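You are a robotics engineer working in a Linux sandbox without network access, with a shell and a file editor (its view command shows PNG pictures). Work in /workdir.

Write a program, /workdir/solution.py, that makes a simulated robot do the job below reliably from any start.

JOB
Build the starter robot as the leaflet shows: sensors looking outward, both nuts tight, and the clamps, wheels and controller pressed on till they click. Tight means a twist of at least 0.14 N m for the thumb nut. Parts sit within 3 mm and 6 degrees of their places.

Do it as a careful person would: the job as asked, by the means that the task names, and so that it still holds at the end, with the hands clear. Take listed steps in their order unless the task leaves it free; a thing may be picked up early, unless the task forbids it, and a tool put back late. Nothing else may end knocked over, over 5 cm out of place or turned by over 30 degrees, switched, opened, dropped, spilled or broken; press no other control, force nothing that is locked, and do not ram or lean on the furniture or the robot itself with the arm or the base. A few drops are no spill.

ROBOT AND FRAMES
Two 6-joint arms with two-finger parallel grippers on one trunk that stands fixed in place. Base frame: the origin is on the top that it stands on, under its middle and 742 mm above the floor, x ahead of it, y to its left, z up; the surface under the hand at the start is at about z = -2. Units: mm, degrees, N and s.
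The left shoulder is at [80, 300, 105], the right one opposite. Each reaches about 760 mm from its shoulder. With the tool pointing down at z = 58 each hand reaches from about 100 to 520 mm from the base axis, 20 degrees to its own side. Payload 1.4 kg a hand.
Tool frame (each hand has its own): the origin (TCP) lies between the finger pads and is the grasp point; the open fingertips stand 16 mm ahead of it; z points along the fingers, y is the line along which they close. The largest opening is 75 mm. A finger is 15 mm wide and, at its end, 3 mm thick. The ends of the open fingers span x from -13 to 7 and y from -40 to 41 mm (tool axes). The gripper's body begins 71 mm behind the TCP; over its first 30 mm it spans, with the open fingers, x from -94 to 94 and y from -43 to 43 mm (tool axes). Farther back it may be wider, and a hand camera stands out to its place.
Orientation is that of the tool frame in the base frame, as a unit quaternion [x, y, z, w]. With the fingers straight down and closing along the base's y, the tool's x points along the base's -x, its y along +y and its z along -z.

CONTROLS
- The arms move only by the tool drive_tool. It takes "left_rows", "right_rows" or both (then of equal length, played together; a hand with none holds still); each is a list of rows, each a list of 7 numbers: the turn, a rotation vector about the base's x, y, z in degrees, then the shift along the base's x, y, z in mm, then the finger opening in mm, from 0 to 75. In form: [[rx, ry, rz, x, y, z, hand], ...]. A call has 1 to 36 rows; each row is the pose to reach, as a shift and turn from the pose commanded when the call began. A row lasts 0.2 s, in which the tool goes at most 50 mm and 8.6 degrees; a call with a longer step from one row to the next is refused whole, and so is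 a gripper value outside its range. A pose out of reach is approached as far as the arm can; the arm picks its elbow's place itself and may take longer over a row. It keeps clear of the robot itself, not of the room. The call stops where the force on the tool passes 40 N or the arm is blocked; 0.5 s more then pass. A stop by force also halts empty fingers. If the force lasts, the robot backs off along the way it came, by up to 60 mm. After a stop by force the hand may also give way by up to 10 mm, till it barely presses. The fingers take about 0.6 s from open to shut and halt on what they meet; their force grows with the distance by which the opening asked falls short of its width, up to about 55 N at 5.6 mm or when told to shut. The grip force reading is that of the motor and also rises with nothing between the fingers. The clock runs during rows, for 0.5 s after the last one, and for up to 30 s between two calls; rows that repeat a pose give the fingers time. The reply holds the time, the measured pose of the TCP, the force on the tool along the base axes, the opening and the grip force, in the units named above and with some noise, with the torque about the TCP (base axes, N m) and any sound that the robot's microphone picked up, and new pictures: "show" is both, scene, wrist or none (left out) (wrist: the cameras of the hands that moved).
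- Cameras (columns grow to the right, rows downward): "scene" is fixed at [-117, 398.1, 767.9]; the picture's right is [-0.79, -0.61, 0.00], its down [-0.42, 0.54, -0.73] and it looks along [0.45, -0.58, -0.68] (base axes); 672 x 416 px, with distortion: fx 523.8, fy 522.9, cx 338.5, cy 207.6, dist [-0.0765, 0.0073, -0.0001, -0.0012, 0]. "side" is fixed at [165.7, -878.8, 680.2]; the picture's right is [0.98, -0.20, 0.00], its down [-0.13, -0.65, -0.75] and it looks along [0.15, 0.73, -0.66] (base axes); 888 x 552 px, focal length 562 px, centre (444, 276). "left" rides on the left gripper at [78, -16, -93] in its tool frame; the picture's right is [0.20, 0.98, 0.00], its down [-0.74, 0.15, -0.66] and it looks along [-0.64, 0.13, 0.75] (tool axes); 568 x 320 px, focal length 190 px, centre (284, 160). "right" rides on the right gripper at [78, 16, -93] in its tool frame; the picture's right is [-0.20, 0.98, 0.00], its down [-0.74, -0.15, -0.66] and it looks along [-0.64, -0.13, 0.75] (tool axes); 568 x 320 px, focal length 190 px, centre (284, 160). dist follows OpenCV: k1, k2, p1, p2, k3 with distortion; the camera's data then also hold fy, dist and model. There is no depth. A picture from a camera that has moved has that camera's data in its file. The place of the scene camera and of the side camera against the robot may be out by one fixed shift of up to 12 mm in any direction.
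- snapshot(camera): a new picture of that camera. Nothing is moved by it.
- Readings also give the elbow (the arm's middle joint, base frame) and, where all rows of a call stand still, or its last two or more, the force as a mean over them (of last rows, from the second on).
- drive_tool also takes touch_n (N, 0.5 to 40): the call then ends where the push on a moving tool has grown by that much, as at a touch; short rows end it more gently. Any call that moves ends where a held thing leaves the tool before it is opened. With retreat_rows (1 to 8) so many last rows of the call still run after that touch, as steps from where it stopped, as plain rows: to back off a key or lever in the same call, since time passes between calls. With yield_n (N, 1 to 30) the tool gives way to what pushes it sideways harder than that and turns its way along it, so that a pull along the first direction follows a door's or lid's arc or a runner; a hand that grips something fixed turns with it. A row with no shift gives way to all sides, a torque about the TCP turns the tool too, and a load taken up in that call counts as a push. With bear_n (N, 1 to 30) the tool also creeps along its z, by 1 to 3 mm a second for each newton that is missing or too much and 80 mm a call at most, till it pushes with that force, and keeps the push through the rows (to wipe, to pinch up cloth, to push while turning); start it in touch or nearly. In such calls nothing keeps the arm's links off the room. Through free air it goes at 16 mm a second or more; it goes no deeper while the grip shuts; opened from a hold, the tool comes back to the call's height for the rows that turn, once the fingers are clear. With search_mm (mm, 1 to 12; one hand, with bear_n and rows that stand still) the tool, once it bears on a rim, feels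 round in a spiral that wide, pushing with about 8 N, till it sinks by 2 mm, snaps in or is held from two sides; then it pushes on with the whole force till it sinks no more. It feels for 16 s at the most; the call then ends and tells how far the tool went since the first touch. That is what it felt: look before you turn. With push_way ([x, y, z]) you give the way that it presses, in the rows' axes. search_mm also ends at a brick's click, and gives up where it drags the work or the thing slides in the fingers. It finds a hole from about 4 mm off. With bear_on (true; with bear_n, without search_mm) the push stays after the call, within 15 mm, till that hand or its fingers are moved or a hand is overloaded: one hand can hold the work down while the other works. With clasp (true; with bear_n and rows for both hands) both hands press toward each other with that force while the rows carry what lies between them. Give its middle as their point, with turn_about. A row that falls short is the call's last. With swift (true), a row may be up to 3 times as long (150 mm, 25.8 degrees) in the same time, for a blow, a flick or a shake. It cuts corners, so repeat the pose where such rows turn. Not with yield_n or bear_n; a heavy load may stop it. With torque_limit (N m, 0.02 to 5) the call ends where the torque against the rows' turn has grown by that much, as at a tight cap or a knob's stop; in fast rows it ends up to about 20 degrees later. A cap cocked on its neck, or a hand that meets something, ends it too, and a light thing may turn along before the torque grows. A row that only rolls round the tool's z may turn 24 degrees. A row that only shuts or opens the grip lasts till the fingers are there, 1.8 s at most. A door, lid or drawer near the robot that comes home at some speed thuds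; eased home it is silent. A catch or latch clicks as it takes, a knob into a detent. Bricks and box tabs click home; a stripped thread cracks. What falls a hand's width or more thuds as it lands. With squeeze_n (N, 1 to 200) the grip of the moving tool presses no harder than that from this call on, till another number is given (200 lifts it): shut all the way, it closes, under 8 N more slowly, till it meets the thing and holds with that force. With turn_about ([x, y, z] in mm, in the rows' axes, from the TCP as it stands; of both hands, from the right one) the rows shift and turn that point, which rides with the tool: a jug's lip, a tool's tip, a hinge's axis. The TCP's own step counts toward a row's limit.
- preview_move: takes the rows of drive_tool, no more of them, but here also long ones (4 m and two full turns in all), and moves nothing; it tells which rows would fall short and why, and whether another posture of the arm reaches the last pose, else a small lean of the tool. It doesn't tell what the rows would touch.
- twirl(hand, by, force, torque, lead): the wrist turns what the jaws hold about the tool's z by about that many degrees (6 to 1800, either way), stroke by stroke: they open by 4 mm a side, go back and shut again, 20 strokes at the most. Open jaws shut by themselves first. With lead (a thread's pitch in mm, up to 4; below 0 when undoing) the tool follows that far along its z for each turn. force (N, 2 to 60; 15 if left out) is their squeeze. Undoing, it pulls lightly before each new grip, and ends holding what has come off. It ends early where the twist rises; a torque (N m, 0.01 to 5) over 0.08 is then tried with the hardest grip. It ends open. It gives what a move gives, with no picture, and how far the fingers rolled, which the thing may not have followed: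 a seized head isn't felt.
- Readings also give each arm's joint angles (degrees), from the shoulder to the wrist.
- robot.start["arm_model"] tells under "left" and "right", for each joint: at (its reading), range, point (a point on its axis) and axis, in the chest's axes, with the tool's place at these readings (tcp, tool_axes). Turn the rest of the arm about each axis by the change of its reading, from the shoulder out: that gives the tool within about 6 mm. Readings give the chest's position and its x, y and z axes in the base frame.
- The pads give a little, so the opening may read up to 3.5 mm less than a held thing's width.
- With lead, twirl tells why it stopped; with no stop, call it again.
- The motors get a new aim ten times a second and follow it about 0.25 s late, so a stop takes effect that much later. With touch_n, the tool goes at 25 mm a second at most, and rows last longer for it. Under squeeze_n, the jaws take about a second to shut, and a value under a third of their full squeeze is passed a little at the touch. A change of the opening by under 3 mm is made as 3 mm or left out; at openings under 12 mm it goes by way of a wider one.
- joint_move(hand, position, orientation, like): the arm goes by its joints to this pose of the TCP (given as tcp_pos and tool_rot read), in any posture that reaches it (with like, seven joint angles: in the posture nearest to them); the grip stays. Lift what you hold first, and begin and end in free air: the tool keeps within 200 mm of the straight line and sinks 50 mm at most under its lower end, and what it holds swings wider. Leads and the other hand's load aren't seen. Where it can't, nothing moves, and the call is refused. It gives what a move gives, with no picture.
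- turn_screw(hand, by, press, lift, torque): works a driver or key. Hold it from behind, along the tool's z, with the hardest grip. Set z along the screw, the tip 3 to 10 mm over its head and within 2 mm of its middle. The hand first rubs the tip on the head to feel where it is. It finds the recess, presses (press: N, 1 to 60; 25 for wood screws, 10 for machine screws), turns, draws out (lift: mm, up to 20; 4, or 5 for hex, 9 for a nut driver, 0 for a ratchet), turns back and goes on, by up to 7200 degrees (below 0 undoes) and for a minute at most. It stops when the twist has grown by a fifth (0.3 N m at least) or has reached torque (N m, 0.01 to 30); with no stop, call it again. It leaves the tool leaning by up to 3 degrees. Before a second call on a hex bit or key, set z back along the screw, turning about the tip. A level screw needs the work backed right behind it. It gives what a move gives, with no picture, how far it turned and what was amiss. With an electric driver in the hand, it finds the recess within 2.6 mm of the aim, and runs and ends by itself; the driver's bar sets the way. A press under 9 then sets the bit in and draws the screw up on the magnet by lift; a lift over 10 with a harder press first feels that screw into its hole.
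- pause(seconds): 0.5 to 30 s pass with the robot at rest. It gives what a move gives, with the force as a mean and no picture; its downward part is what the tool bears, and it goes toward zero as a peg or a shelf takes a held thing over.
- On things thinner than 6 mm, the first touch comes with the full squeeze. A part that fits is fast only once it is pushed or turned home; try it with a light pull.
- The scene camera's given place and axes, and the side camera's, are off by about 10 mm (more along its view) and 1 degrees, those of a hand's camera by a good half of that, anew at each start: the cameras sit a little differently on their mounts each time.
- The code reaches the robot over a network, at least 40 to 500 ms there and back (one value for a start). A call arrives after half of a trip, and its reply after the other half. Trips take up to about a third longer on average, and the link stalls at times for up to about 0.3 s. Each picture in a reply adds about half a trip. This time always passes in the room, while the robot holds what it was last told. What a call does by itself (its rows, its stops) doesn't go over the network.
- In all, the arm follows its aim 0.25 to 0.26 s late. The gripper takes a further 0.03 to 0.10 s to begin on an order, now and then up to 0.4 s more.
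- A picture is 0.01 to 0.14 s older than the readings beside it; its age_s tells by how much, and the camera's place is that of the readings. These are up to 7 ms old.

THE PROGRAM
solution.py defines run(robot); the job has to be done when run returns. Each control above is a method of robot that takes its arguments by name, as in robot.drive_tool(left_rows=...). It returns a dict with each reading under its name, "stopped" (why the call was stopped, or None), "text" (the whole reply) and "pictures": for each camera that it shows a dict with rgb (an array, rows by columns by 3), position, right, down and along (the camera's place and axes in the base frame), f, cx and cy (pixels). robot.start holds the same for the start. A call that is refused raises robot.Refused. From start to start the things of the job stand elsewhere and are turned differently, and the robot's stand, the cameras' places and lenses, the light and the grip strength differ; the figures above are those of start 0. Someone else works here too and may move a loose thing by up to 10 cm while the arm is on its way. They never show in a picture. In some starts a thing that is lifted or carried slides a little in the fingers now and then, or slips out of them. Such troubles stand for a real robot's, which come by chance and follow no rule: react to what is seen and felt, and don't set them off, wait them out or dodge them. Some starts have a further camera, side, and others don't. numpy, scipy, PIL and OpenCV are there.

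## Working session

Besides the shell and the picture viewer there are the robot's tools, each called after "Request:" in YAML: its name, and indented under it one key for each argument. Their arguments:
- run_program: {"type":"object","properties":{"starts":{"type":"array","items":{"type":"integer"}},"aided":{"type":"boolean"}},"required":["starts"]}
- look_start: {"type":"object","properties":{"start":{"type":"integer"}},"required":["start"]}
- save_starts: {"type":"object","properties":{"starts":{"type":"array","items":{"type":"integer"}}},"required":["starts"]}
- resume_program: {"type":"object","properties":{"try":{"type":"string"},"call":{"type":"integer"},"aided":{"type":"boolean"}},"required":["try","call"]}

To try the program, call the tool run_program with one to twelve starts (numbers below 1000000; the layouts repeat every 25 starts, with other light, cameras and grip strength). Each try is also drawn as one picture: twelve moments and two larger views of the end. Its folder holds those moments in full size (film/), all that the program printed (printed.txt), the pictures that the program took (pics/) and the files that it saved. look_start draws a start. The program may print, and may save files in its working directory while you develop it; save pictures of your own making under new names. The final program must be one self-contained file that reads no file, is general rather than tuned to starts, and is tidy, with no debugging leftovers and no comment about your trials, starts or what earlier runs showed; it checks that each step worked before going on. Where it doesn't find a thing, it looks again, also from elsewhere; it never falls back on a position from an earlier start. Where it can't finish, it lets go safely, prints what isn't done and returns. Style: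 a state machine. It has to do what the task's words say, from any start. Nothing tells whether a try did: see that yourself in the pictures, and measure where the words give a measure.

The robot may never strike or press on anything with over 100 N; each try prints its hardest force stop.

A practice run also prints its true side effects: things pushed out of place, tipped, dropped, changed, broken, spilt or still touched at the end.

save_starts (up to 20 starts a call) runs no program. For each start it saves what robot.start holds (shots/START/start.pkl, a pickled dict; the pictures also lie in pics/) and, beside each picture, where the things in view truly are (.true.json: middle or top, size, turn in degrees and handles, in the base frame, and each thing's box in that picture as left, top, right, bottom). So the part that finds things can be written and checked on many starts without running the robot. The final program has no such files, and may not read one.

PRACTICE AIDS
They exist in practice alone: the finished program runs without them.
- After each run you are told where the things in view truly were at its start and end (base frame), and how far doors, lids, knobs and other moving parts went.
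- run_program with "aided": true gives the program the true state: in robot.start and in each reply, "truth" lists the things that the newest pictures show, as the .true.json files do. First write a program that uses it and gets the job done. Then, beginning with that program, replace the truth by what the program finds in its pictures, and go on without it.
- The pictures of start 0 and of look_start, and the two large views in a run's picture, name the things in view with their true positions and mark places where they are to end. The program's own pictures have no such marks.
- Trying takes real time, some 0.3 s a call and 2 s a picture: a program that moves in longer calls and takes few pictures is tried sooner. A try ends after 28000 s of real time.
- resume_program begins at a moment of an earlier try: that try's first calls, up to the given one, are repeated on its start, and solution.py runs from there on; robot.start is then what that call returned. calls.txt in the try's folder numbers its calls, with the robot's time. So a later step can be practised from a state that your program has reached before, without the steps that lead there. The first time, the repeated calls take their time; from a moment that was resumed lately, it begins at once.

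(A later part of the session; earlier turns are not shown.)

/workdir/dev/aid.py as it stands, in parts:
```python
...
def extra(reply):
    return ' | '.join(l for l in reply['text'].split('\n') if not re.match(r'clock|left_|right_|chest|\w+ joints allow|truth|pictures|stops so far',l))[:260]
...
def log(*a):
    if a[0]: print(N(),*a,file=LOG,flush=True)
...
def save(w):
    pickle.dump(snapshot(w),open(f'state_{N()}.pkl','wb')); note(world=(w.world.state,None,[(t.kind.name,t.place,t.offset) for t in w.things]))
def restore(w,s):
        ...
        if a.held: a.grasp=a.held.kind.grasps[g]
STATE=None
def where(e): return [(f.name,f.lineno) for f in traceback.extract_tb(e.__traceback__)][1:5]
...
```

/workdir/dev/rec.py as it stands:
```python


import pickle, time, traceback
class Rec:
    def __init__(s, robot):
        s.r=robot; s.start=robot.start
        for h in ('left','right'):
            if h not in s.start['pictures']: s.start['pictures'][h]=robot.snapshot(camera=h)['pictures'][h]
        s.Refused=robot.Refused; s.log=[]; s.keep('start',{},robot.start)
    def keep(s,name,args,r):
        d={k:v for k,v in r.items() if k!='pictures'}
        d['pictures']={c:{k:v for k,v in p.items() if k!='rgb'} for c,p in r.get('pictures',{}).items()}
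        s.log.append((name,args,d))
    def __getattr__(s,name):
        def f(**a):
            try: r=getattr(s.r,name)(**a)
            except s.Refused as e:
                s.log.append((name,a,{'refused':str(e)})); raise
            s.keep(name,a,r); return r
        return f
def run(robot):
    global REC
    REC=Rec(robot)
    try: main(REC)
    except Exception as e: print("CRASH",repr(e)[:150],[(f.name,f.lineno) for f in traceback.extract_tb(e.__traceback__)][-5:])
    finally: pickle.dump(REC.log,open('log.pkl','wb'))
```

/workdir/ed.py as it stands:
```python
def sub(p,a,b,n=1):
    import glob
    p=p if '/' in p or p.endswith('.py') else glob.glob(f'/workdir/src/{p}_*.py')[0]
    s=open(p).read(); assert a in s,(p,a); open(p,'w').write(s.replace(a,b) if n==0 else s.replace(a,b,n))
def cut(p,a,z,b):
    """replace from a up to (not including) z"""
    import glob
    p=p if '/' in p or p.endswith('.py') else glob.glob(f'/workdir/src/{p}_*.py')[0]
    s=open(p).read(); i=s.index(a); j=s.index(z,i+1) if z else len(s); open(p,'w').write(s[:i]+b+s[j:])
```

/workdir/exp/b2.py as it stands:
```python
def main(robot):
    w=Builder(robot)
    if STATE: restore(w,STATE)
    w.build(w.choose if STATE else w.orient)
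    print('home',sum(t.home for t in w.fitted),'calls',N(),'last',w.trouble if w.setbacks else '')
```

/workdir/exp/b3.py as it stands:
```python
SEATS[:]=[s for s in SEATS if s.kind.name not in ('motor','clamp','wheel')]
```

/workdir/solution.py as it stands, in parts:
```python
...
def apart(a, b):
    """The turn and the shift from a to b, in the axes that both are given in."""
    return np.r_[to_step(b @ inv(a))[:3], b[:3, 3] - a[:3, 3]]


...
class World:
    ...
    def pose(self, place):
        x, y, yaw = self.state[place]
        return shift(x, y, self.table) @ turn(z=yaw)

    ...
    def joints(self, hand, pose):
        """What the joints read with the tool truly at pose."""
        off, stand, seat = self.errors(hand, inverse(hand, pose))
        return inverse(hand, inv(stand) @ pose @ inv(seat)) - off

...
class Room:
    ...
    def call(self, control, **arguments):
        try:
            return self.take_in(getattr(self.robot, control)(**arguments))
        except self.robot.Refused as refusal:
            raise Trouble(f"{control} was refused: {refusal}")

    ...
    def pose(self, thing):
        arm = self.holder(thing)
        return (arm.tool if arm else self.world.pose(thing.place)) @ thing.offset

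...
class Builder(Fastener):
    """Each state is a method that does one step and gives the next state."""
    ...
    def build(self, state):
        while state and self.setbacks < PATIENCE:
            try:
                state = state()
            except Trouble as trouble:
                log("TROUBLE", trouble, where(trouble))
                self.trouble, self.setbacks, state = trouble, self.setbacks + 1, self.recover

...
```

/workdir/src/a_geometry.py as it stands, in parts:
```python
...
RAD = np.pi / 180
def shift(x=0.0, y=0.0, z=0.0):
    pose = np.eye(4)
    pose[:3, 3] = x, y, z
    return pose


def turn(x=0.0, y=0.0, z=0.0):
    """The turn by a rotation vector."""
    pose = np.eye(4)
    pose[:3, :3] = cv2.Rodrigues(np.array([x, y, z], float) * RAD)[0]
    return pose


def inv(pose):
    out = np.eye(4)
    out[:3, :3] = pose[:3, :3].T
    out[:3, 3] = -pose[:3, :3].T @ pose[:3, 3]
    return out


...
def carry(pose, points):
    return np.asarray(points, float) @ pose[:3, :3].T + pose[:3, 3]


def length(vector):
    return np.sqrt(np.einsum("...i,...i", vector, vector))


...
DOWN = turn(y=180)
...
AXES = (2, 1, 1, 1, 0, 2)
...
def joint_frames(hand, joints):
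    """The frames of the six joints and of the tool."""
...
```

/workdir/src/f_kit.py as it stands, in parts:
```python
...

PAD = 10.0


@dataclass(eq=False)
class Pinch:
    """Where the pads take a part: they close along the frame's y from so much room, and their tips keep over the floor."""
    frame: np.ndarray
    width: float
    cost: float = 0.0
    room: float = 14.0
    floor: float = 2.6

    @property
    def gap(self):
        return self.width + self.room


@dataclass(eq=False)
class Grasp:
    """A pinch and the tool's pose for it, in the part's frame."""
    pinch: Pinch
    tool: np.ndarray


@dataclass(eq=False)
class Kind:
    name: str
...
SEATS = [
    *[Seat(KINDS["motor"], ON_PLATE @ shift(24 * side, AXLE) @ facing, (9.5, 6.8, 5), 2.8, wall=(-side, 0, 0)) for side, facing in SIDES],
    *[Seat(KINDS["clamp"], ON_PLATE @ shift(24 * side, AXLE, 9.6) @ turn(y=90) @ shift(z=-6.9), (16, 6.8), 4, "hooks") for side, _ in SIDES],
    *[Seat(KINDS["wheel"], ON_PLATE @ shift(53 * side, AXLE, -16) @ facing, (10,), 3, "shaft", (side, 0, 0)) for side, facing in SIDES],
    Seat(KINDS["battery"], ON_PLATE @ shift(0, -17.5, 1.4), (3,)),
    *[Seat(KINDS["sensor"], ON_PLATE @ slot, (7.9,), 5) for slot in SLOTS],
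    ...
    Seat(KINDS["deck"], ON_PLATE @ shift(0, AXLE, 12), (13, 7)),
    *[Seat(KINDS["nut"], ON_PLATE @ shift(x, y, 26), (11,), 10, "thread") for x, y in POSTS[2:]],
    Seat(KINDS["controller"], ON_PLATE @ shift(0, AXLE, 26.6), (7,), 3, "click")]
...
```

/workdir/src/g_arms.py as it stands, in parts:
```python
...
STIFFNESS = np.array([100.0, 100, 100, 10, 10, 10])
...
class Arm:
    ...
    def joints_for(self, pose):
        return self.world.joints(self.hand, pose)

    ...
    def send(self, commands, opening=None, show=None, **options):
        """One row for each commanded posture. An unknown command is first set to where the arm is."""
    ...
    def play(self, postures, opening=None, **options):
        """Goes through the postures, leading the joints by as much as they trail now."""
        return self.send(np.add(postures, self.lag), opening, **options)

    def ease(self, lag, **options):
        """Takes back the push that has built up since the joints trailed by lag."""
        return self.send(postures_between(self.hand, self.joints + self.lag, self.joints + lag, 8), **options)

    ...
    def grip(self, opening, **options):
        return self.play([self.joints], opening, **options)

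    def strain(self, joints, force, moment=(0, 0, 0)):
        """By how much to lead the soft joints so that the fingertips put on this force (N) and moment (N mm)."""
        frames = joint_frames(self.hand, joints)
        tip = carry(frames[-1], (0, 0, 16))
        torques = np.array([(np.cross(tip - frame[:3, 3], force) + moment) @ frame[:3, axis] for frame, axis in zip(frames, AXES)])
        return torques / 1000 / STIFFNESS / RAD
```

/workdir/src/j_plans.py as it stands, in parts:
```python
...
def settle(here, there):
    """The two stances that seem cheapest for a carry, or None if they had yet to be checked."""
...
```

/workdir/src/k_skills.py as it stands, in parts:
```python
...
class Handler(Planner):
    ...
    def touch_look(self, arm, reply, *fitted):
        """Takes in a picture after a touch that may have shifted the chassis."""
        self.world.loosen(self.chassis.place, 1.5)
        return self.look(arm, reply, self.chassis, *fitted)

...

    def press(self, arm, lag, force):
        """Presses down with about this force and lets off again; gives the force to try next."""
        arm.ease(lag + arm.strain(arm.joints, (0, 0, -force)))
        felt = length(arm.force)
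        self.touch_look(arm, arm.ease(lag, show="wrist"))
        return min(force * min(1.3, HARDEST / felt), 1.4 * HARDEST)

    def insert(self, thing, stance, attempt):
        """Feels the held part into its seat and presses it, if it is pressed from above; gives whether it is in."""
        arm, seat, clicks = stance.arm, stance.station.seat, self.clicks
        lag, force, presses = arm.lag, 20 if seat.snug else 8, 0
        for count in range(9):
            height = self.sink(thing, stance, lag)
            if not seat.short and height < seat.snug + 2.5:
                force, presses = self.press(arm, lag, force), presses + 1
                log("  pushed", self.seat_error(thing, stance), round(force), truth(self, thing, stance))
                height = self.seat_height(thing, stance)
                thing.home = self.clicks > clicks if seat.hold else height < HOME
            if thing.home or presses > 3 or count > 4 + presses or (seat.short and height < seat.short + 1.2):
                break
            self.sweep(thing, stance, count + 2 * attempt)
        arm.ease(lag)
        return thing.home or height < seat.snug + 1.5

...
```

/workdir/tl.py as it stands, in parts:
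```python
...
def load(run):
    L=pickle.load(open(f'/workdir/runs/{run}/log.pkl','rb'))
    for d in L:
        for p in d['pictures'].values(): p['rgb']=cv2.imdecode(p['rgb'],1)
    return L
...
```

```bash
cd /workdir && sed -n 1,20p src/c_shapes.py; cat src/h_room.py
```

```text
# ------------------------------------------------------------------ the shapes of the kit, as they lie on the table

BLUE, NAVY, GREEN, JADE, RED = (0.28, 0.53, 1.02), (0.27, 0.3, 0.62), (0.2, 0.72, 0.36), (0.36, 0.84, 0.5), (1.1, 0.2, 0.24)
ORANGE, YELLOW, BRASS, BRONZE = (1.25, 0.62, 0.22), (1.3, 1.05, 0.2), (1.0, 0.74, 0.26), (0.62, 0.47, 0.17)
WHITE, CREAM, STEEL, GLINT = (1.3, 1.3, 1.3), (1.25, 1.23, 1.15), (0.9, 0.9, 0.92), (1.9, 1.9, 1.9)
GREY, DARK, BLACK, SPOKES = (0.62, 0.62, 0.6), (0.33, 0.33, 0.35), (0.24, 0.23, 0.24), (1.25, 0.98, 0.85)

PLATE = 12.2
AXLE = 27.5
POSTS = ((26.1, 6.5), (-26.1, 6.5), (33.05, 48.55), (-33.05, 48.55))
SLOTS = (shift(0, -52.55), shift(32.05, -42.5) @ turn(z=45), shift(-32.05, -42.5) @ turn(z=-45))
ALONG_X = turn(y=90)

CHASSIS = Solid(paired([rod(*POSTS[2], 5, (0, PLATE - 3.5), DARK, 6)]) + placed(shift(z=PLATE), [
    prism([(-45.9, 59.5), (-45.9, -43.5), (-29.9, -59.5), (29.9, -59.5), (45.9, -43.5), (45.9, 59.5)], (-3.5, 0), BLUE),
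    box((-5.75, 5.75), (AXLE - 11.05, AXLE + 11.05), (0, 9.5), BLUE),
    *placed(shift(y=-17.45), rim(22.5, 11.5, 2.3, (0, 4.3), BLUE)),
    *[piece for slot in SLOTS for piece in placed(slot, rim(7.2, 2.75, 2.6, (0, 7.9), BLUE))],
    *paired([*[box(xs, (AXLE + side * 8.4, AXLE + side * 11.15), (0, 6.8), BLUE)
               for xs in ((5.75, 16.4), (31.6, 45.5)) for side in (-1, 1)],
# ------------------------------------------------------------------ the room that the arms have

HAND_HULL = Solid([box((-92, 13), (-50, 50), (-110, -55), DARK), box((-88, -55), (-45, 45), (-60, -45), DARK),
                   box((55, 97), (-36, 36), (-130, -82), DARK), rod(-44, 0, 36, (-250, -110), DARK, 8)])
HAND_POINTS = HAND_HULL.skeleton(12)
HAND = Kind("hand", 0, Solid(HAND_HULL.pieces + fingers(20).pieces))
FIXTURES = Solid([rod(0, 0, 62, (0, 120), DARK), rod(-15, 0, 40, (120, 700), DARK),
                  *[rod(*BASE[hand][:2], 55, (0, 170), DARK) for hand in HANDS],
                  *[box((14, 106), (BASE[hand][1] - 108, BASE[hand][1] + 108), (-5, 8), DARK) for hand in HANDS]])
AMPLE, FAR = 22.0, 33.0
WALLS = np.array([610.0, 200.0])
INWARD = {"left": -1, "right": 1}
DRAWN_IN, TUCKED = (0, 102, 80), (-10, 121, 81)


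def folded(swing, fold=TUCKED, roll=0.0):
    """The posture in which the shoulder, elbow and wrist take this fold."""
    return np.r_[swing, fold, 0, np.clip(roll, -45, 45)]


def link_points(hand, joints):
    """Points along the middle of an arm, from its shoulder to its camera."""
    frames = joint_frames(hand, joints)
    marks = [frame[:3, 3] for frame in frames[1:5]] + list(carry(frames[-1], [(-50, 0, -70), (0, 0, -25), (55, 0, -95)]))
    return np.vstack([np.linspace(a, b, int(length(b - a) / 35) + 2) for a, b in zip(marks, marks[1:])])


@functools.lru_cache(maxsize=None)
def finger_shape(gap):
    solid = fingers(gap, 8)
    return solid, solid.skeleton(3)


def gap_between(one, other, pose):
    """The distance between two (solid, points) pairs, the other at pose in the frame of the one."""
    if length(carry(pose, other[0].middle) - one[0].middle) > one[0].radius + other[0].radius + FAR:
        return FAR
    return min(one[0].distance(carry(pose, other[1]), FAR), other[0].distance(carry(inv(pose), one[1]), FAR))


def paced(postures, spares):
    """Some of the closely spaced postures of a leg: more of them near its ends and where there is little room."""
    index = 0
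    while index < len(postures):
        index += int(np.clip(min(min(spares[index:index + 6]) / 5, 1 + index, (len(postures) - index + 1) / 2), 1, 4))
        yield postures[index - 1]


class Room:
    """The arms and the things, and the free ways among them."""

    def __init__(self, robot):
        self.robot, self.world, self.things, self.clicks = robot, World(), [], 0
        self.setbacks, self.dice = 0, np.random.default_rng(0)
        self.arms = [Arm(hand, self.world, self.call) for hand in HANDS]
        self.take_in(robot.start)

    def take_in(self, reply):
        for arm in self.arms:
            arm.read(reply)
        self.clicks += bool(re.search("click|snap", str(reply.get("heard"))))
        for arm in self.arms:
            if arm.held and arm.gap < min(arm.grasp.pinch.width - 5, 6):
                raise Lost(arm.held)
        return reply

    def call(self, control, **arguments):
        try:
            return self.take_in(getattr(self.robot, control)(**arguments))
        except self.robot.Refused as refusal:
            raise Trouble(f"{control} was refused: {refusal}")

    def other(self, arm):
        return self.arms[arm is self.arms[0]]

    def holder(self, thing):
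        return next((arm for arm in self.arms if arm.held is thing), None)

    def pose(self, thing):
        arm = self.holder(thing)
        return (arm.tool if arm else self.world.pose(thing.place)) @ thing.offset

    def add(self, kind, rest, pose, spread):
        thing = Thing(kind, self.world.new_place(), rest)
        self.world.put(thing.place, pose @ inv(rest), spread)
        self.things.append(thing)
        return thing

    def obstacles(self, *ignored):
        """The kinds and poses of the things that lie about, and of a hand that is at work."""
        return ([(thing.kind, self.pose(thing)) for thing in self.things if thing not in ignored and not self.holder(thing)] +
                [(HAND, arm.tool) for arm in self.arms if arm.busy and arm not in ignored])

    def clearance(self, arm, tool, gap, obstacles, load=None):
        """How many mm the arm has to spare with its tool at this pose; the fingers need none, the rest some."""
        table, back, hand, tips = self.world.table, inv(tool), (HAND_HULL, HAND_POINTS), finger_shape(round(gap))
        hull = carry(tool, HAND_POINTS)
        spare = [AMPLE, carry(tool, tips[0].corners)[:, 2].min() - table, hull[:, 2].min() - table - 3,
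                 FIXTURES.distance(np.vstack([hull, carry(tool, tips[0].corners)]), FAR) - 6]
        if load:
            spare.append(carry(tool @ load.offset, load.kind.solid.corners)[:, 2].min() - table)
        for kind, pose in obstacles:
            shape, tall = (kind.solid, kind.skeleton), kind.name == "leaflet"
            spare += [gap_between(tips, shape, back @ pose) - 8 * tall, gap_between(hand, shape, back @ pose) - 3 - 8 * tall]
            if tall:
                links = carry(inv(pose), link_points(arm.hand, inverse(arm.hand, tool))[7:-8])
                spare += [kind.solid.distance(links, 80) - 50, (WALLS - links[:, :2]).min() - 45,
                          (WALLS - carry(inv(pose), hull)[:, :2]).min() - 15]
            if load:
                spare.append(gap_between((load.kind.solid, load.kind.skeleton), shape, inv(load.offset) @ back @ pose))
        return min(spare)

    def raised(self, arm, joints, height):
        """The posture with the tool lifted to this height."""
        pose = forward(arm.hand, joints)
        return np.clip(inverse(arm.hand, shift(z=max(height - pose[2, 3], 0)) @ pose), LOWEST + 4, HIGHEST - 4)

    def route(self, arm, goal, gap):
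        """Postures that lead to the posture goal through free air, with more room the farther they are from the two ends."""
        start, obstacles = arm.joints, self.obstacles(arm)

        def spare(joints):
            return self.clearance(arm, self.world.tool(arm.hand, joints), gap, obstacles, arm.held)

        ends, ways = np.array([forward(arm.hand, joints)[:3, 3] for joints in (start, goal)]), []
        least = np.array([spare(start), spare(goal)]) - 1
        detours = [[]] + [[self.raised(arm, start, height), *drawn_in, self.raised(arm, goal, height)]
                          for drawn_in in ([], *([folded(joints[0], fold, joints[5]) for joints in (start, goal)] for fold in (DRAWN_IN, TUCKED)))
                          for height in (85, 110, 140)]
        for detour in detours:
            marks = [start, *detour, goal]
            legs = [postures_between(arm.hand, a, b, 11) for a, b in zip(marks, marks[1:])]
            spares = [[spare(joints) for joints in leg] for leg in legs]
            wished = [min(18, *least + length(ends - forward(arm.hand, joints)[:3, 3]) / 5) for leg in legs for joints in leg]
            if np.hstack(spares).min() >= min(8, *least):
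                ways.append(((wished - np.hstack(spares)).max(), [joints for leg in zip(legs, spares) for joints in paced(*leg)]))
                if ways[-1][0] < len(ways):
                    break
        if not ways:
            raise Trouble(f"the {arm.hand} arm has no free way")
        return min(ways, key=lambda way: way[0])[1] + [goal]

    def travel(self, arm, goal, opening=None, **options):
        """Takes the arm to the posture goal; the other arm first gets out of its way, unless it is at work."""
        postures = self.route(arm, goal, max(arm.gap, opening or 0))
        if not self.other(arm).busy:
            self.make_way(self.other(arm), np.vstack([link_points(arm.hand, joints) for joints in postures]))
        return self.follow(arm, postures, opening, **options)

    def make_way(self, arm, swept):
        """Folds the arm and swings it aside if it is near these points."""
        def distance(joints):
            return length(link_points(arm.hand, joints)[:, None] - swept).min()

        aside = [folded(swing * INWARD[arm.hand]) for swing in (0, -25, 25, -50, -75, 50, -100, 75, -125, 100)]
        for joints in sorted([arm.joints, *aside], key=lambda joints: -min(distance(joints), 215)):
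            if distance(joints) > 180 and joints is arm.joints:
                return
            if distance(joints) > 180 and self.clearance(arm, self.world.tool(arm.hand, joints), arm.gap, self.obstacles(arm)) > 5:
                with contextlib.suppress(Trouble):
                    self.follow(arm, self.route(arm, joints, arm.gap))
                    return
        raise Trouble(f"the {arm.hand} arm cannot get out of the way")

    def follow(self, arm, postures, opening=None, **options):
        """Plays the postures, and goes on after a row that fell a little short."""
        goal = postures[-1]
        for _ in range(5):
            reply = arm.play(postures + [goal] * ("show" in options), opening, **options)
            misses = np.abs(np.subtract(postures, arm.joints)).max(1)
            if reply["stopped"] or "meet" in reply["text"]:
                break
            if misses[-1] < 5 or length(apart(forward(arm.hand, arm.joints), forward(arm.hand, goal))) < 12:
                arm.free_lag = arm.lag
                return reply
            postures = postures[misses.argmin() + 1:] or [goal]
        raise Trouble(f"the {arm.hand} arm did not arrive")
```

```bash
cd /workdir && grep -n "sensor\|pushed" runs/029_start11/dbg.txt | cut -c1-150 | head -24; ls runs/029_start19 runs/029_start19/film; cat v.py
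```

```text
6:37   pushed [ 0.1 -0.1 -0.1  0.5  0.3  1.2] 10 T[286, 73, 16]-83/0 [ 0 -1  1]/0
9:40 plan sensor 0 left [181.7  -7.1] [248.5  31.8] [0, 0]
15:62   pushed [-0.  -1.4 -1.1  5.3 -1.1  1.7] 26 T[286, 65, 23]-83/15 [-3  1 -5]/1
17:65  fitted sensor True -3.1 0.41 T[287, 63, 16]-85/0 [-3  0  3]/16
18:65 plan sensor 5 right [ 357.8 -339.8] [236.1  54.7] [0, 0]
23:83   pushed [-0.7 -0.8 -0.8 -0.2 -0.8  2.6] 26 T[283, 63, 23]-85/8 [ 0  2 -6]/2
25:88   pushed [-1.3 -1.1  0.3  0.1  0.3  1.4] 34 T[287, 63, 16]-85/0 [0 1 0]/2
27:91  fitted sensor False 2.2 0.65 T[286, 61, 16]-83/0 [-1  1  0]/2
28:107  fitted sensor False 1.9 0.67 T[285, 61, 16]-83/0 [ 0  1 -1]/1
29:107 TROUBLE the sensor is not fast [('fasten', 2039)]
30:122  fitted sensor True 1.6 0.68 T[282, 60, 16]-83/0 [ 0  1 -1]/1
31:122 plan sensor 12 right [ 173.4 -151.4] [237.1  82.3] [0, 0]
36:142   pushed [ 0.9  0.1 -0.2  0.9  0.3  0.1] 26 T[282, 60, 16]-83/0 [ 1  0 -1]/1
38:145  fitted sensor True 0.9 0.61 T[281, 59, 16]-82/0 [0 0 0]/1
50:168   pushed [-0.2 -0.4 -0.5  0.4  0.3 -0.5] 10 T[281, 61, 16]-82/0 [ 0  0 -1]/0
77:217   pushed [ 0.7  0.1  0.6 -0.5  0.6 -0.8] 10 T[281, 57, 16]-85/0 [ 0  0 -1]/1
94:249   pushed [ 0.4 -0.3 -0.2 -0.4  0.1 -0.4] 10 T[282, 56, 16]-86/0 [-1 -1 -1]/0
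110:292   pushed [ 0.1  0.   0.5  0.3 -0.2 -0.3] 10 T[281, 57, 16]-86/0 [ 0  0 -1]/0
124:323   pushed [0.5 0.3 0.1 0.5 0.7 2.1] 10 T[283, 55, 16]-87/0 [0 1 2]/0
128:329   pushed [0.3 0.6 0.2 0.4 0.4 2.3] 14 T[284, 53, 16]-88/0 [0 0 2]/0
132:335   pushed [0.4 0.6 0.2 0.6 0.5 1.4] 18 T[283, 51, 16]-88/0 [1 0 2]/0
runs/029_start19:
calls.txt
dbg.txt
film
film.png
log.pkl
pics
printed.txt
solution.py
state_106.pkl
state_122.pkl
state_123.pkl
state_126.pkl
state_140.pkl
state_15.pkl
state_165.pkl
state_180.pkl
state_198.pkl
state_213.pkl
state_38.pkl
state_65.pkl
state_88.pkl

runs/029_start19/film:
00_0s.png
01_33s.png
02_60s.png
03_83s.png
04_109s.png
05_139s.png
06_175s.png
07_226s.png
08_280s.png
09_330s.png
10_408s.png
11_491s.png
# v.py RUN [-s scale] [-c cols] [-b x0,y0,x1,y1] [-n (no overlay)] call...
from tl import *
import argparse
ap=argparse.ArgumentParser(); ap.add_argument('run'); ap.add_argument('calls',nargs='+'); ap.add_argument('-s',type=float,default=2.5); ap.add_argument('-c',type=int,default=2); ap.add_argument('-b',default='174,20,394,220'); ap.add_argument('-n',action='store_true')
a=ap.parse_args(); d,L=newlog(a.run); ims=[]; bx=(0,0,568,320) if a.b=='f' else tuple(map(int,a.b.split(',')))
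for c in a.calls:
    n=int(c.rstrip('n')); lk=L[n][2].get('notes',{}).get('look')
    for h in L[n][2]['pictures']:
        if h not in HANDS: continue
        sc=[]
        if lk and lk[0]==h and not a.n and not c.endswith('n'): sc=[(KINDS[k].solid,P) for k,P,_ in lk[3] if k in KINDS]+[(fingers(lk[1]),inv(lk[2]))]
        im=draw(getpic(d,L,n,h),sc,bx,a.s); cv2.putText(im,f'{n} '+(' '.join(f'{k[:4]}{v:.2f}' for k,_,v in lk[3] if v is not None) if lk else ''),(3,14),0,.45,(0,0,255),1); ims.append(im)
montage(ims,a.c,'/tmp/m.png')
```

```bash
cd /workdir && python3 v.py 029_start11 60n 62n 65n 83n -s 2.2 -c 2 -b 154,40,414,240
```

```text
(no output)
```

View /tmp/m.png

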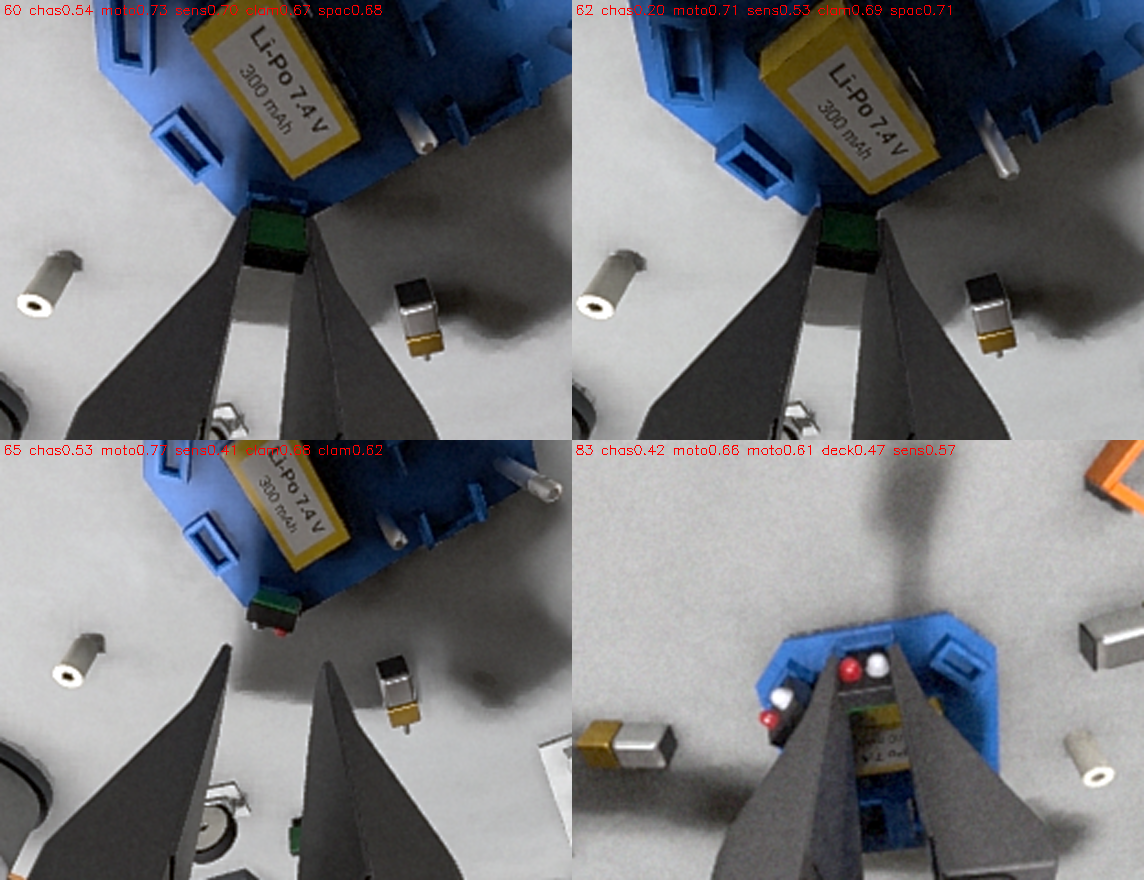

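```bash
cd /workdir && cat mk.sh; tail -5 runs/029_start11/dbg.txt; tail -4 runs/029_start6/dbg.txt; ls runs/029_start11/state_3* runs/029_start6/state_3*; tail -2 runs/029_start11/calls.txt runs/029_start6/calls.txt | cut -c1-200; sed -n 1,161p src/a_geometry.py | grep -n "^def \|^[A-Z_, ]* = " | cut -c1-190; cat src/e_world.py | grep -n "def "
```

```text
#!/bin/bash
# [RESUME=runs/X/state_N.pkl] ./mk.sh exp/X.py
cd /workdir; cat src/*.py dev/rec.py dev/aid.py "$@" > solution.py
[ -n "$RESUME" ] && echo "import base64; STATE=pickle.loads(base64.b64decode('$(base64 -w0 $RESUME)'))" >> solution.py
python3 -c "import solution"
338  fitted deck True 0.4 0.66 T[283, 49, 16]-89/0 [ 0 -1 -1]/0
338 plan nut 0 right [ 198.9 -208.2] [333.3  11.6] [0, 0]
347  picked -1.4 [ 0.  -0.2 -0.  -0.2 -0.1 -0.3]
354  above [ 0.1 -0.2 -0.  -0.3 -0.3 12.2] T[283, 49, 16]-89/0 -
355   in [-0.1  0.2  0.2  0.4 -0.3  7.1] [1.5 2.1 0.6] T[283, 49, 16]-89/0 -
343  picked -1.3 [ 0.1  0.4 -0.   0.3 -0.9 -0.6]
347  above [-0.   0.   0.2  0.4  0.4 12.4] T[350, -91, 23]165/0 [ 1  0 13]/0
348   in [-0.6  0.   0.2  0.4 -1.4 10.9] [ 0.7 -0.3  2. ] T[350, -91, 23]165/0 [ 1 -2 11]/0
349   in [-0.7  0.1  0.2  0.3 -1.4 11. ] [0.7 0.2 2.3] T[350, -91, 23]165/0 [ 1 -2 11]/1
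runs/029_start11/state_338.pkl
runs/029_start11/state_356.pkl
runs/029_start6/state_303.pkl
runs/029_start6/state_32.pkl
runs/029_start6/state_330.pkl
runs/029_start6/state_35.pkl
runs/029_start6/state_350.pkl
runs/029_start6/state_37.pkl
16:HANDS = ("left", "right")
17:RAD = np.pi / 180
20:def shift(x=0.0, y=0.0, z=0.0):
26:def turn(x=0.0, y=0.0, z=0.0):
33:def inv(pose):
40:def to_pose(step):
45:def to_step(pose):
49:def carry(pose, points):
53:def length(vector):
57:def unit(vector):
61:def wrap(angle):
65:def yaw_of(pose):
69:def between(a, b, share):
74:def apart(a, b):
79:def moved(pose, step):
84:def restep(pose):
93:SAME = np.eye(4)
94:DOWN = turn(y=180)
98:BASE = {"left": np.array([60.0, 300.0, 105.0]), "right": np.array([60.0, -300.0, 105.0])}
99:LINKS = ((0, 0, 0), (20, 0, 0), (0, 0, 264), (-60, 0, 245), (0, 0, 74.05), (0, 0, 0))
100:AXES = (2, 1, 1, 1, 0, 2)
101:FLANGE = np.array([44.0, 0.0, 166.3])
102:LOWEST = np.array([-148.0, -88, 14, -88, -88, -118])
103:HIGHEST = np.array([148.0, 118, 158, 88, 88, 118])
106:def joint_frames(hand, joints):
115:def forward(hand, joints):
119:def inverse(hand, pose):
138:def gravity_torques(frames):
149:def joint_room(joints):
154:def postures_between(hand, start, goal, pace):
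15:    def __init__(self):
20:    def table(self):
23:    def new_place(self):
27:    def put(self, place, pose, spread):
33:    def loosen(self, place, spread):
36:    def pose(self, place):
40:    def travel(self, hand, degrees):
48:    def errors(self, hand, joints):
55:    def tool(self, hand, joints):
59:    def joints(self, hand, pose):
64:    def slopes(self, hand, joints, place, pose):
75:    def learn(self, slopes, weight, pull):tail: option used in invalid context -- 2
```

```bash
cd /workdir && cat > mk.sh <<'E'
#!/bin/bash
# [RESUME="runs/X/state_N.pkl ..."] ./mk.sh exp/X.py
cd /workdir; cat src/*.py dev/rec.py dev/aid.py "$@" > solution.py
for r in $RESUME; do echo "import base64; STATES.append(pickle.loads(base64.b64decode('$(base64 -w0 $r)')))" >> solution.py; done
python3 -c "import solution"
E
python3 - <<'E'
from ed import *
sub('dev/aid.py',"STATE=None","""STATES=[]
def resume(w):
    if STATES: restore(w,min(STATES,key=lambda s:sum(np.abs(v[1]-a.joints).sum() if v[1] is not None else 5 for v,a in zip(s['arms'],w.arms))))
    return bool(STATES)""")
sub('exp/b2.py',"""    if STATE: restore(w,STATE)
    w.build(w.choose if STATE else w.orient)""","    w.build(w.choose if resume(w) else w.orient)")
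E
cat > exp/n1.py <<'E'
def main(robot):
    w=Builder(robot); resume(w)
    arm=next(a for a in w.arms if a.held); nut=arm.held; arm.held=None
    C=w.pose(w.chassis); t0=arm.tool
    for i in range(3):
        r=w.call('twirl',hand=arm.hand,by=720,force=15,lead=1.5,torque=0.2)
        print(extra(r),apart(t0,arm.tool),arm.joints[5].round(),arm.gap,r['clock'],[(t['centre'],t['yaw']) for t in w.call('snapshot',camera=arm.hand)['truth'] if t['name'] in('thumb nut','robot chassis')])
        if r['stopped']: break
E
RESUME=runs/029_start11/state_356.pkl ./mk.sh exp/b3.py exp/n1.py; tail -n 1 runs/029_start11/calls.txt | cut -c1-100
```

```text
356 771.4 s drive_tool
```

Request:
resume_program:
  try: "029_start11"
  call: 356
  aided: true

```text
start 11: the program ran to its end; ended at 848 s after 4 calls; force stops 0; side effects: none; picture: runs/030_start11/film.png
truly, at the start (base frame, mm): robot chassis middle [286.0, 73.0, 16.0], turned -83.0 degrees; square motor middle [237.0, 164.0, -1.0], turned 104.0 degrees; square motor middle [274.0, -61.0, -1.0], turned 83.0 degrees; spacer middle [300.0, 151.0, 3.0], turned -128.0 degrees; spacer middle [162.0, -224.0, 3.0], turned -113.0 degrees; spacer middle [146.0, 41.0, 3.0], turned 160.0 degrees; spacer middle [383.0, -38.0, 3.0], turned 116.0 degrees; deck board middle [344.0, 268.0, 8.0], turned -95.0 degrees; yellow battery middle [404.0, 141.0, -1.0], turned -109.0 degrees; wall sensor middle [175.0, -146.0, 5.0], turned -10.0 degrees; wall sensor middle [182.0, -2.0, 5.0], turned 16.0 degrees; wall sensor middle [362.0, -333.0, 5.0], turned -63.0 degrees; motor clamp middle [464.0, -50.0, -2.0], turned -62.0 degrees; drive wheel middle [251.0, 298.0, 15.0], turned -77.0 degrees; thumb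 nut middle [479.0, -217.0, -1.0], turned -42.0 degrees; motor clamp middle [182.0, 142.0, -2.0], turned -122.0 degrees
truly, at the end (base frame, mm): robot chassis middle [284.0, 54.0, 16.0], turned -92.0 degrees; square motor middle [237.0, 164.0, -1.0], turned 104.0 degrees; square motor middle [274.0, -61.0, -1.0], turned 83.0 degrees; spacer middle [334.0, 85.0, 15.0], turned -87.0 degrees; spacer middle [331.0, 19.0, 15.0], turned -178.0 degrees; spacer middle [291.0, 80.0, 15.0], turned -39.0 degrees; spacer middle [289.0, 28.0, 15.0], turned -92.0 degrees; deck board middle [311.0, 53.0, 32.0], turned -92.0 degrees; yellow battery middle [266.0, 55.0, 12.0], turned -92.0 degrees; wall sensor middle [241.0, 89.0, 18.0], turned -137.0 degrees; wall sensor middle [238.0, 25.0, 21.0], turned -47.0 degrees; wall sensor middle [229.0, 56.0, 17.0], turned -94.0 degrees; motor clamp middle [464.0, -50.0, -2.0], turned -62.0 degrees; drive wheel middle [251.0, 298.0, 15.0], turned -77.0 degrees; thumb nut middle [479.0, -217.0, -1.0], turned -42.0 degrees; motor clamp middle [182.0, 142.0, -2.0], turned -122.0 degrees
CRASH KeyError('left_joint angles') [('main', 2174), ('call', 954), ('take_in', 2126), ('take_in', 945), ('read', 790)]
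```

```bash
cd /workdir && python3 - <<'E'
import pickle
L=pickle.load(open('runs/030_start11/log.pkl','rb'))
for n,a,r in L:
    if 'clock' in r and n!='snapshot': print(n,a,[l for l in r['text'].split('\n') if not l.startswith(('left','truth','chest'))])
E
```

```text
start {} ['clock: 771.4', 'right_tcp_pos: [329.5, 22.0, 60.1]', 'right_tool_rot: [0.494, 0.869, 0.019, -0.003]', 'right_force: [0.0, 1.6, -0.2]', 'right_torque: [0.0, -0.01, -0.01]', 'right_finger_gap: 20.6', 'right_gripper_force: 27.8', 'right_joint angles: [43.8, 29.4, 0.0, 82.5, 66.2, 89.0, 103.1]', 'right_elbow: [167.9, -196.1, 335.0]', "right joints allow a turn about the tool's z of: [10.0, -230.0]"]
twirl {'hand': 'right', 'by': 720, 'force': 15, 'lead': 1.5, 'torque': 0.2} ['clock: 847.4', 'right_tcp_pos: [328.5, 24.0, 60.6]', 'right_tool_rot: [0.505, 0.863, 0.03, 0.0]', 'right_force: [0.0, -0.4, -0.8]', 'right_mean force: [-0.62, -0.59, -0.46]', 'right_torque: [-0.01, 0.01, -0.02]', 'right_finger_gap: 74.5', 'right_gripper_force: 0.1', 'right_joint angles: [44.2, 28.1, 0.0, 84.5, 64.2, 89.1, 104.8]', 'right_elbow: [163.2, -198.9, 337.9]', 'fingers rolled: 22.0', 'strokes: 3']
```

```bash
cd /workdir && python3 - <<'E'
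from ed import *
sub('f','''    @property
    def short(self):''','''    @property
    def foot(self):
        """Where a push on the part passes into the chassis."""
        corners = carry(self.pose, self.kind.solid.corners)
        return corners[corners[:, 2] < corners[:, 2].min() + 0.1].mean(0) + (0, 0, 4)

    @property
    def push(self):
        """The way to push on the part so that the push ends between the chassis' feet and does not tip it."""
        slope = (np.clip(self.foot[:2], -FOOTING, FOOTING) - self.foot[:2]) / self.foot[2]
        return np.r_[slope / max(length(slope) / 0.3, 1), -1]

    @property
    def short(self):''')
sub('f','PAD = 10.0\n','PAD = 10.0\nFOOTING = np.array([22.0, 38.0])\n')
sub('f','(11,), 10, "thread")','(11.2,), 7, "thread")')
cut('g','    def strain(',None,'''    def strain(self, joints, point, force, moment=(0, 0, 0)):
        """By how much to lead the soft joints so that the hand puts this force (N) and moment (N mm) on a point."""
        frames = joint_frames(self.hand, joints)
        point = carry(frames[-1] @ inv(self.world.tool(self.hand, joints)), point)
        torques = np.array([(np.cross(point - frame[:3, 3], force) + moment) @ frame[:3, axis] for frame, axis in zip(frames, AXES)])
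        return torques / 1000 / STIFFNESS / RAD


''')
sub('k','''    def press(self, arm, lag, force):
        """Presses down with about this force and lets off again; gives the force to try next."""
        arm.ease(lag + arm.strain(arm.joints, (0, 0, -force)))''','''    def bearing(self, arm, joints, seat, force):
        """The lead of the joints that pushes on the part in a seat with this force."""
        chassis = self.pose(self.chassis)
        return arm.strain(joints, carry(chassis, seat.foot), chassis[:3, :3] @ seat.push * force)

    def press(self, arm, seat, lag, force):
        """Presses down with about this force and lets off again; gives the force to try next."""
        arm.ease(lag + self.bearing(arm, arm.joints, seat, force))''')
sub('k','self.press(arm, lag, force)','self.press(arm, seat, lag, force)')
sub('l','self.press(arm, lag, force)','self.press(arm, thing.seat, lag, force)')
E
cat > exp/n1.py <<'E'
def main(robot):
    w=Builder(robot); resume(w)
    arm=next(a for a in w.arms if a.held); nut=arm.held
    seat=min(SEATS[-3:-1],key=lambda s:length(apart(w.pose(w.chassis)@s.pose,w.pose(nut))[3:]))
    arm.held=None; nut.seat=seat; nut.place=w.chassis.place; nut.offset=shift(z=7)@seat.pose; w.fitted.append(nut)
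    arm.free_lag=arm.lag
    def tool(roll):
        P=shift(*w.pose(nut)[:3,3])@shift(z=12.5+PAD)@DOWN
        j=arm.joints_for(P@turn(z=0))
        for _ in range(5):
            P=P@turn(z=roll-j[5]); j=arm.joints_for(P)
        return P
    def T(r): return [(t['centre'],t['yaw'],t['tilt']) for t in r['truth'] if t['name'] in('robot chassis',)]
    for i in range(9):
        arm.grip(38)
        r=arm.play([arm.joints_for(tool(x)) for x in np.arange(arm.joints[5],-100,-7)],show='wrist')
        s=w.touch_look(arm,r,nut); arm.settle(tool(-100)); lag=arm.lag
        arm.grip(0,squeeze_n=30); t0=arm.tool; z0=t0[2,3]
        arm.ease(lag+w.bearing(arm,arm.joints,seat,14)); z1=arm.tool[2,3]; q0=arm.torque[2]
        J=[arm.joints_for(t0@turn(z=a)) for a in np.arange(6,181,6)]
        r=arm.send([j+lag+w.bearing(arm,j,seat,14) for j in J],torque_limit=0.12,show='wrist')
        d=apart(t0,arm.tool)
        print(i,'h%.1f'%(nut.offset[2,3]-seat.pose[2,3]),'s%.2f'%s[nut],'dz%.1f'%(z1-z0),d,'F',arm.force,'Q',q0,arm.torque[2],'lag',(arm.lag-lag)[5].round(1),T(r),r['stopped'],flush=True)
        w.touch_look(arm,r)
        arm.ease(lag)
        if abs(T(r)[0][1]+89)>25: break
    save(w)
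E
RESUME=runs/029_start11/state_356.pkl ./mk.sh exp/b3.py exp/n1.py
```

```text
(no output)
```

Request:
resume_program:
  try: "029_start11"
  call: 356
  aided: true

```text
start 11: the program ran to its end; ended at 926 s after 57 calls; force stops 0; side effects: sr nut is still touched; picture: runs/031_start11/film.png
truly, at the start (base frame, mm): robot chassis middle [286.0, 73.0, 16.0], turned -83.0 degrees; square motor middle [237.0, 164.0, -1.0], turned 104.0 degrees; square motor middle [274.0, -61.0, -1.0], turned 83.0 degrees; spacer middle [300.0, 151.0, 3.0], turned -128.0 degrees; spacer middle [162.0, -224.0, 3.0], turned -113.0 degrees; spacer middle [146.0, 41.0, 3.0], turned 160.0 degrees; spacer middle [383.0, -38.0, 3.0], turned 116.0 degrees; deck board middle [344.0, 268.0, 8.0], turned -95.0 degrees; yellow battery middle [404.0, 141.0, -1.0], turned -109.0 degrees; wall sensor middle [175.0, -146.0, 5.0], turned -10.0 degrees; wall sensor middle [182.0, -2.0, 5.0], turned 16.0 degrees; wall sensor middle [362.0, -333.0, 5.0], turned -63.0 degrees; motor clamp middle [464.0, -50.0, -2.0], turned -62.0 degrees; drive wheel middle [251.0, 298.0, 15.0], turned -77.0 degrees; thumb nut middle [479.0, -217.0, -1.0], turned -42.0 degrees; motor clamp middle [182.0, 142.0, -2.0], turned -122.0 degrees
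truly, at the end (base frame, mm): robot chassis middle [270.0, 97.0, 16.0], turned -116.0 degrees; square motor middle [234.0, 179.0, -1.0], turned 109.0 degrees; square motor middle [274.0, -61.0, -1.0], turned 83.0 degrees; spacer middle [328.0, 105.0, 16.0], turned -112.0 degrees; spacer middle [287.0, 118.0, 16.0], turned -63.0 degrees; spacer middle [264.0, 71.0, 15.0], turned -115.0 degrees; deck board middle [294.0, 85.0, 32.0], turned -116.0 degrees; yellow battery middle [254.0, 106.0, 12.0], turned -116.0 degrees; wall sensor middle [245.0, 147.0, 18.0], turned -161.0 degrees; wall sensor middle [216.0, 89.0, 21.0], turned -71.0 degrees; wall sensor middle [221.0, 122.0, 17.0], turned -118.0 degrees; motor clamp middle [464.0, -50.0, -2.0], turned -62.0 degrees; drive wheel middle [251.0, 298.0, 15.0], turned -77.0 degrees; thumb nut middle [479.0, -217.0, -1.0], turned -42.0 degrees; motor clamp middle [182.0, 142.0, -2.0], turned -122.0 degrees; drive wheel middle [129.0, -96.0, 15.0], turned -121.0 degrees
0 h5.9 s0.54 dz-2.3 [  -1.7    0.7 -179.1   -6.9    6.    -2.8] F [ 4.5  0.8 10.5] Q -0.02 0.06 lag 0.3 [([278.0, 59.0, 16.0], -94.0, 0)] None
1 h5.7 s0.54 dz-2.0 [  -1.9    2.4 -179.2   -6.9    7.    -2.7] F [ 1.8  0.3 10.1] Q -0.03 0.05 lag 0.4 [([275.0, 68.0, 16.0], -97.0, 0)] None
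2 h5.8 s0.43 dz-2.6 [  -1.5    0.6 -179.4   -4.1    6.    -3.1] F [-0.2 -1.8  7.7] Q -0.05 0.02 lag 0.4 [([273.0, 72.0, 16.0], -102.0, 0)] None
3 h4.5 s0.52 dz-2.4 [  -1.2    2.  -179.1   -6.1    8.5   -3. ] F [ 0.9 -0.2 10.1] Q -0.01 0.03 lag 0.6 [([272.0, 83.0, 16.0], -107.0, 0)] None
4 h4.5 s0.53 dz-2.1 [  -0.5    1.1 -179.4   -2.4    5.6   -2.6] F [ 1.3 -0.2  9.8] Q 0.0 0.04 lag 0.7 [([271.0, 87.0, 16.0], -112.0, 0)] None
5 h3.6 s0.56 dz-2.0 [  -0.9    2.1 -179.3   -3.3    8.1   -3. ] F [ 0.4 -0.3  8.8] Q -0.04 0.04 lag 0.7 [([270.0, 98.0, 16.0], -116.0, 0)] None
```

```bash
cd /workdir && cat t_plan.py | head -40; python3 - <<'E'
import json,glob,numpy as np
for s in range(25):
    T={}
    for f in glob.glob(f'shots/{s}/pics/*.true.json'):
        d=json.load(open(f)); d=d if isinstance(d,list) else d.get('things',d)
        for t in d: T[(t['name'],tuple(t['centre']))]=t
    c=[t for t in T.values() if t['name']=='robot chassis']
    if not c: print(s,None); continue
    c=c[0]; p=np.array(c['centre'][:2]); print(s,p.astype(int),int(c['yaw']),[int(np.hypot(*(p-(60,y)))) for y in (300,-300)],end=' | ')
E
```

```text
from t_sv import *
import t_sv
for run in sys.argv[1:]:
    d,L=newlog(run); t_sv.REC=Rec(Fake(full(d,L,0))); import tl; tl.log=log; tl.tilts=tilts; w=Handler(t_sv.REC)
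    st,cov,things=[e[2]['notes']['world'] for e in L if 'world' in e[2].get('notes',{})][0]; w.world.state=st
    w.things=[Thing(KINDS[k],p,SAME) for k,p,o in things]; w.leaflet=w.all_of(KINDS['leaflet'])[0]; print(run,w.pose(w.chassis)[:2,3])
    for s0 in SEATS:
        seats=[s for s in SEATS if s.kind is s0.kind and not any(t.seat is s for t in w.things)]
        for k in range(4):
            t=time.time()
            try: th,a,b=w.plan(seats)
            except Trouble as e: print(e,round(time.time()-t)); break
            if time.time()-t>2: print('   t',round(time.time()-t))
            if b.station.seat: th.place,th.offset,th.seat=w.chassis.place,b.station.seat.pose,b.station.seat; break
            th.offset=b.station.rest; P=b.station.lies@inv(th.offset); w.world.state[th.place]=P[0,3],P[1,3],yaw_of(P)
0 [ 287 -230] -11 [576, 237] | 1 [ 362 -198] 55 [582, 318] | 2 [354 -81] 135 [481, 366] | 3 [250 204] -133 [212, 538] | 4 [391 179] -47 [352, 582] | 5 [ 355 -165] -107 [550, 324] | 6 [356 -81] -176 [482, 368] | 7 [472  11] -87 [503, 516] | 8 [294 136] -70 [285, 494] | 9 [549 -49] -8 [600, 549] | 10 [410 -25] 165 [477, 445] | 11 [286  73] -83 [320, 436] | 12 [318  98] 170 [327, 474] | 13 [297 388] 126 [252, 727] | 14 [ 435 -100] 160 [548, 425] | 15 [338  32] -118 [386, 433] | 16 [336  90] -85 [346, 477] | 17 [262 109] 130 [278, 456] | 18 [ 128 -138] -126 [443, 175] | 19 [309  26] 1 [370, 410] | 20 [371 119] -165 [359, 521] | 21 [322  91] -133 [335, 470] | 22 [255 271] 90 [197, 603] | 23 [385 118] 13 [372, 529] | 24 [ 421 -188] -3 [607, 377] | 
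```

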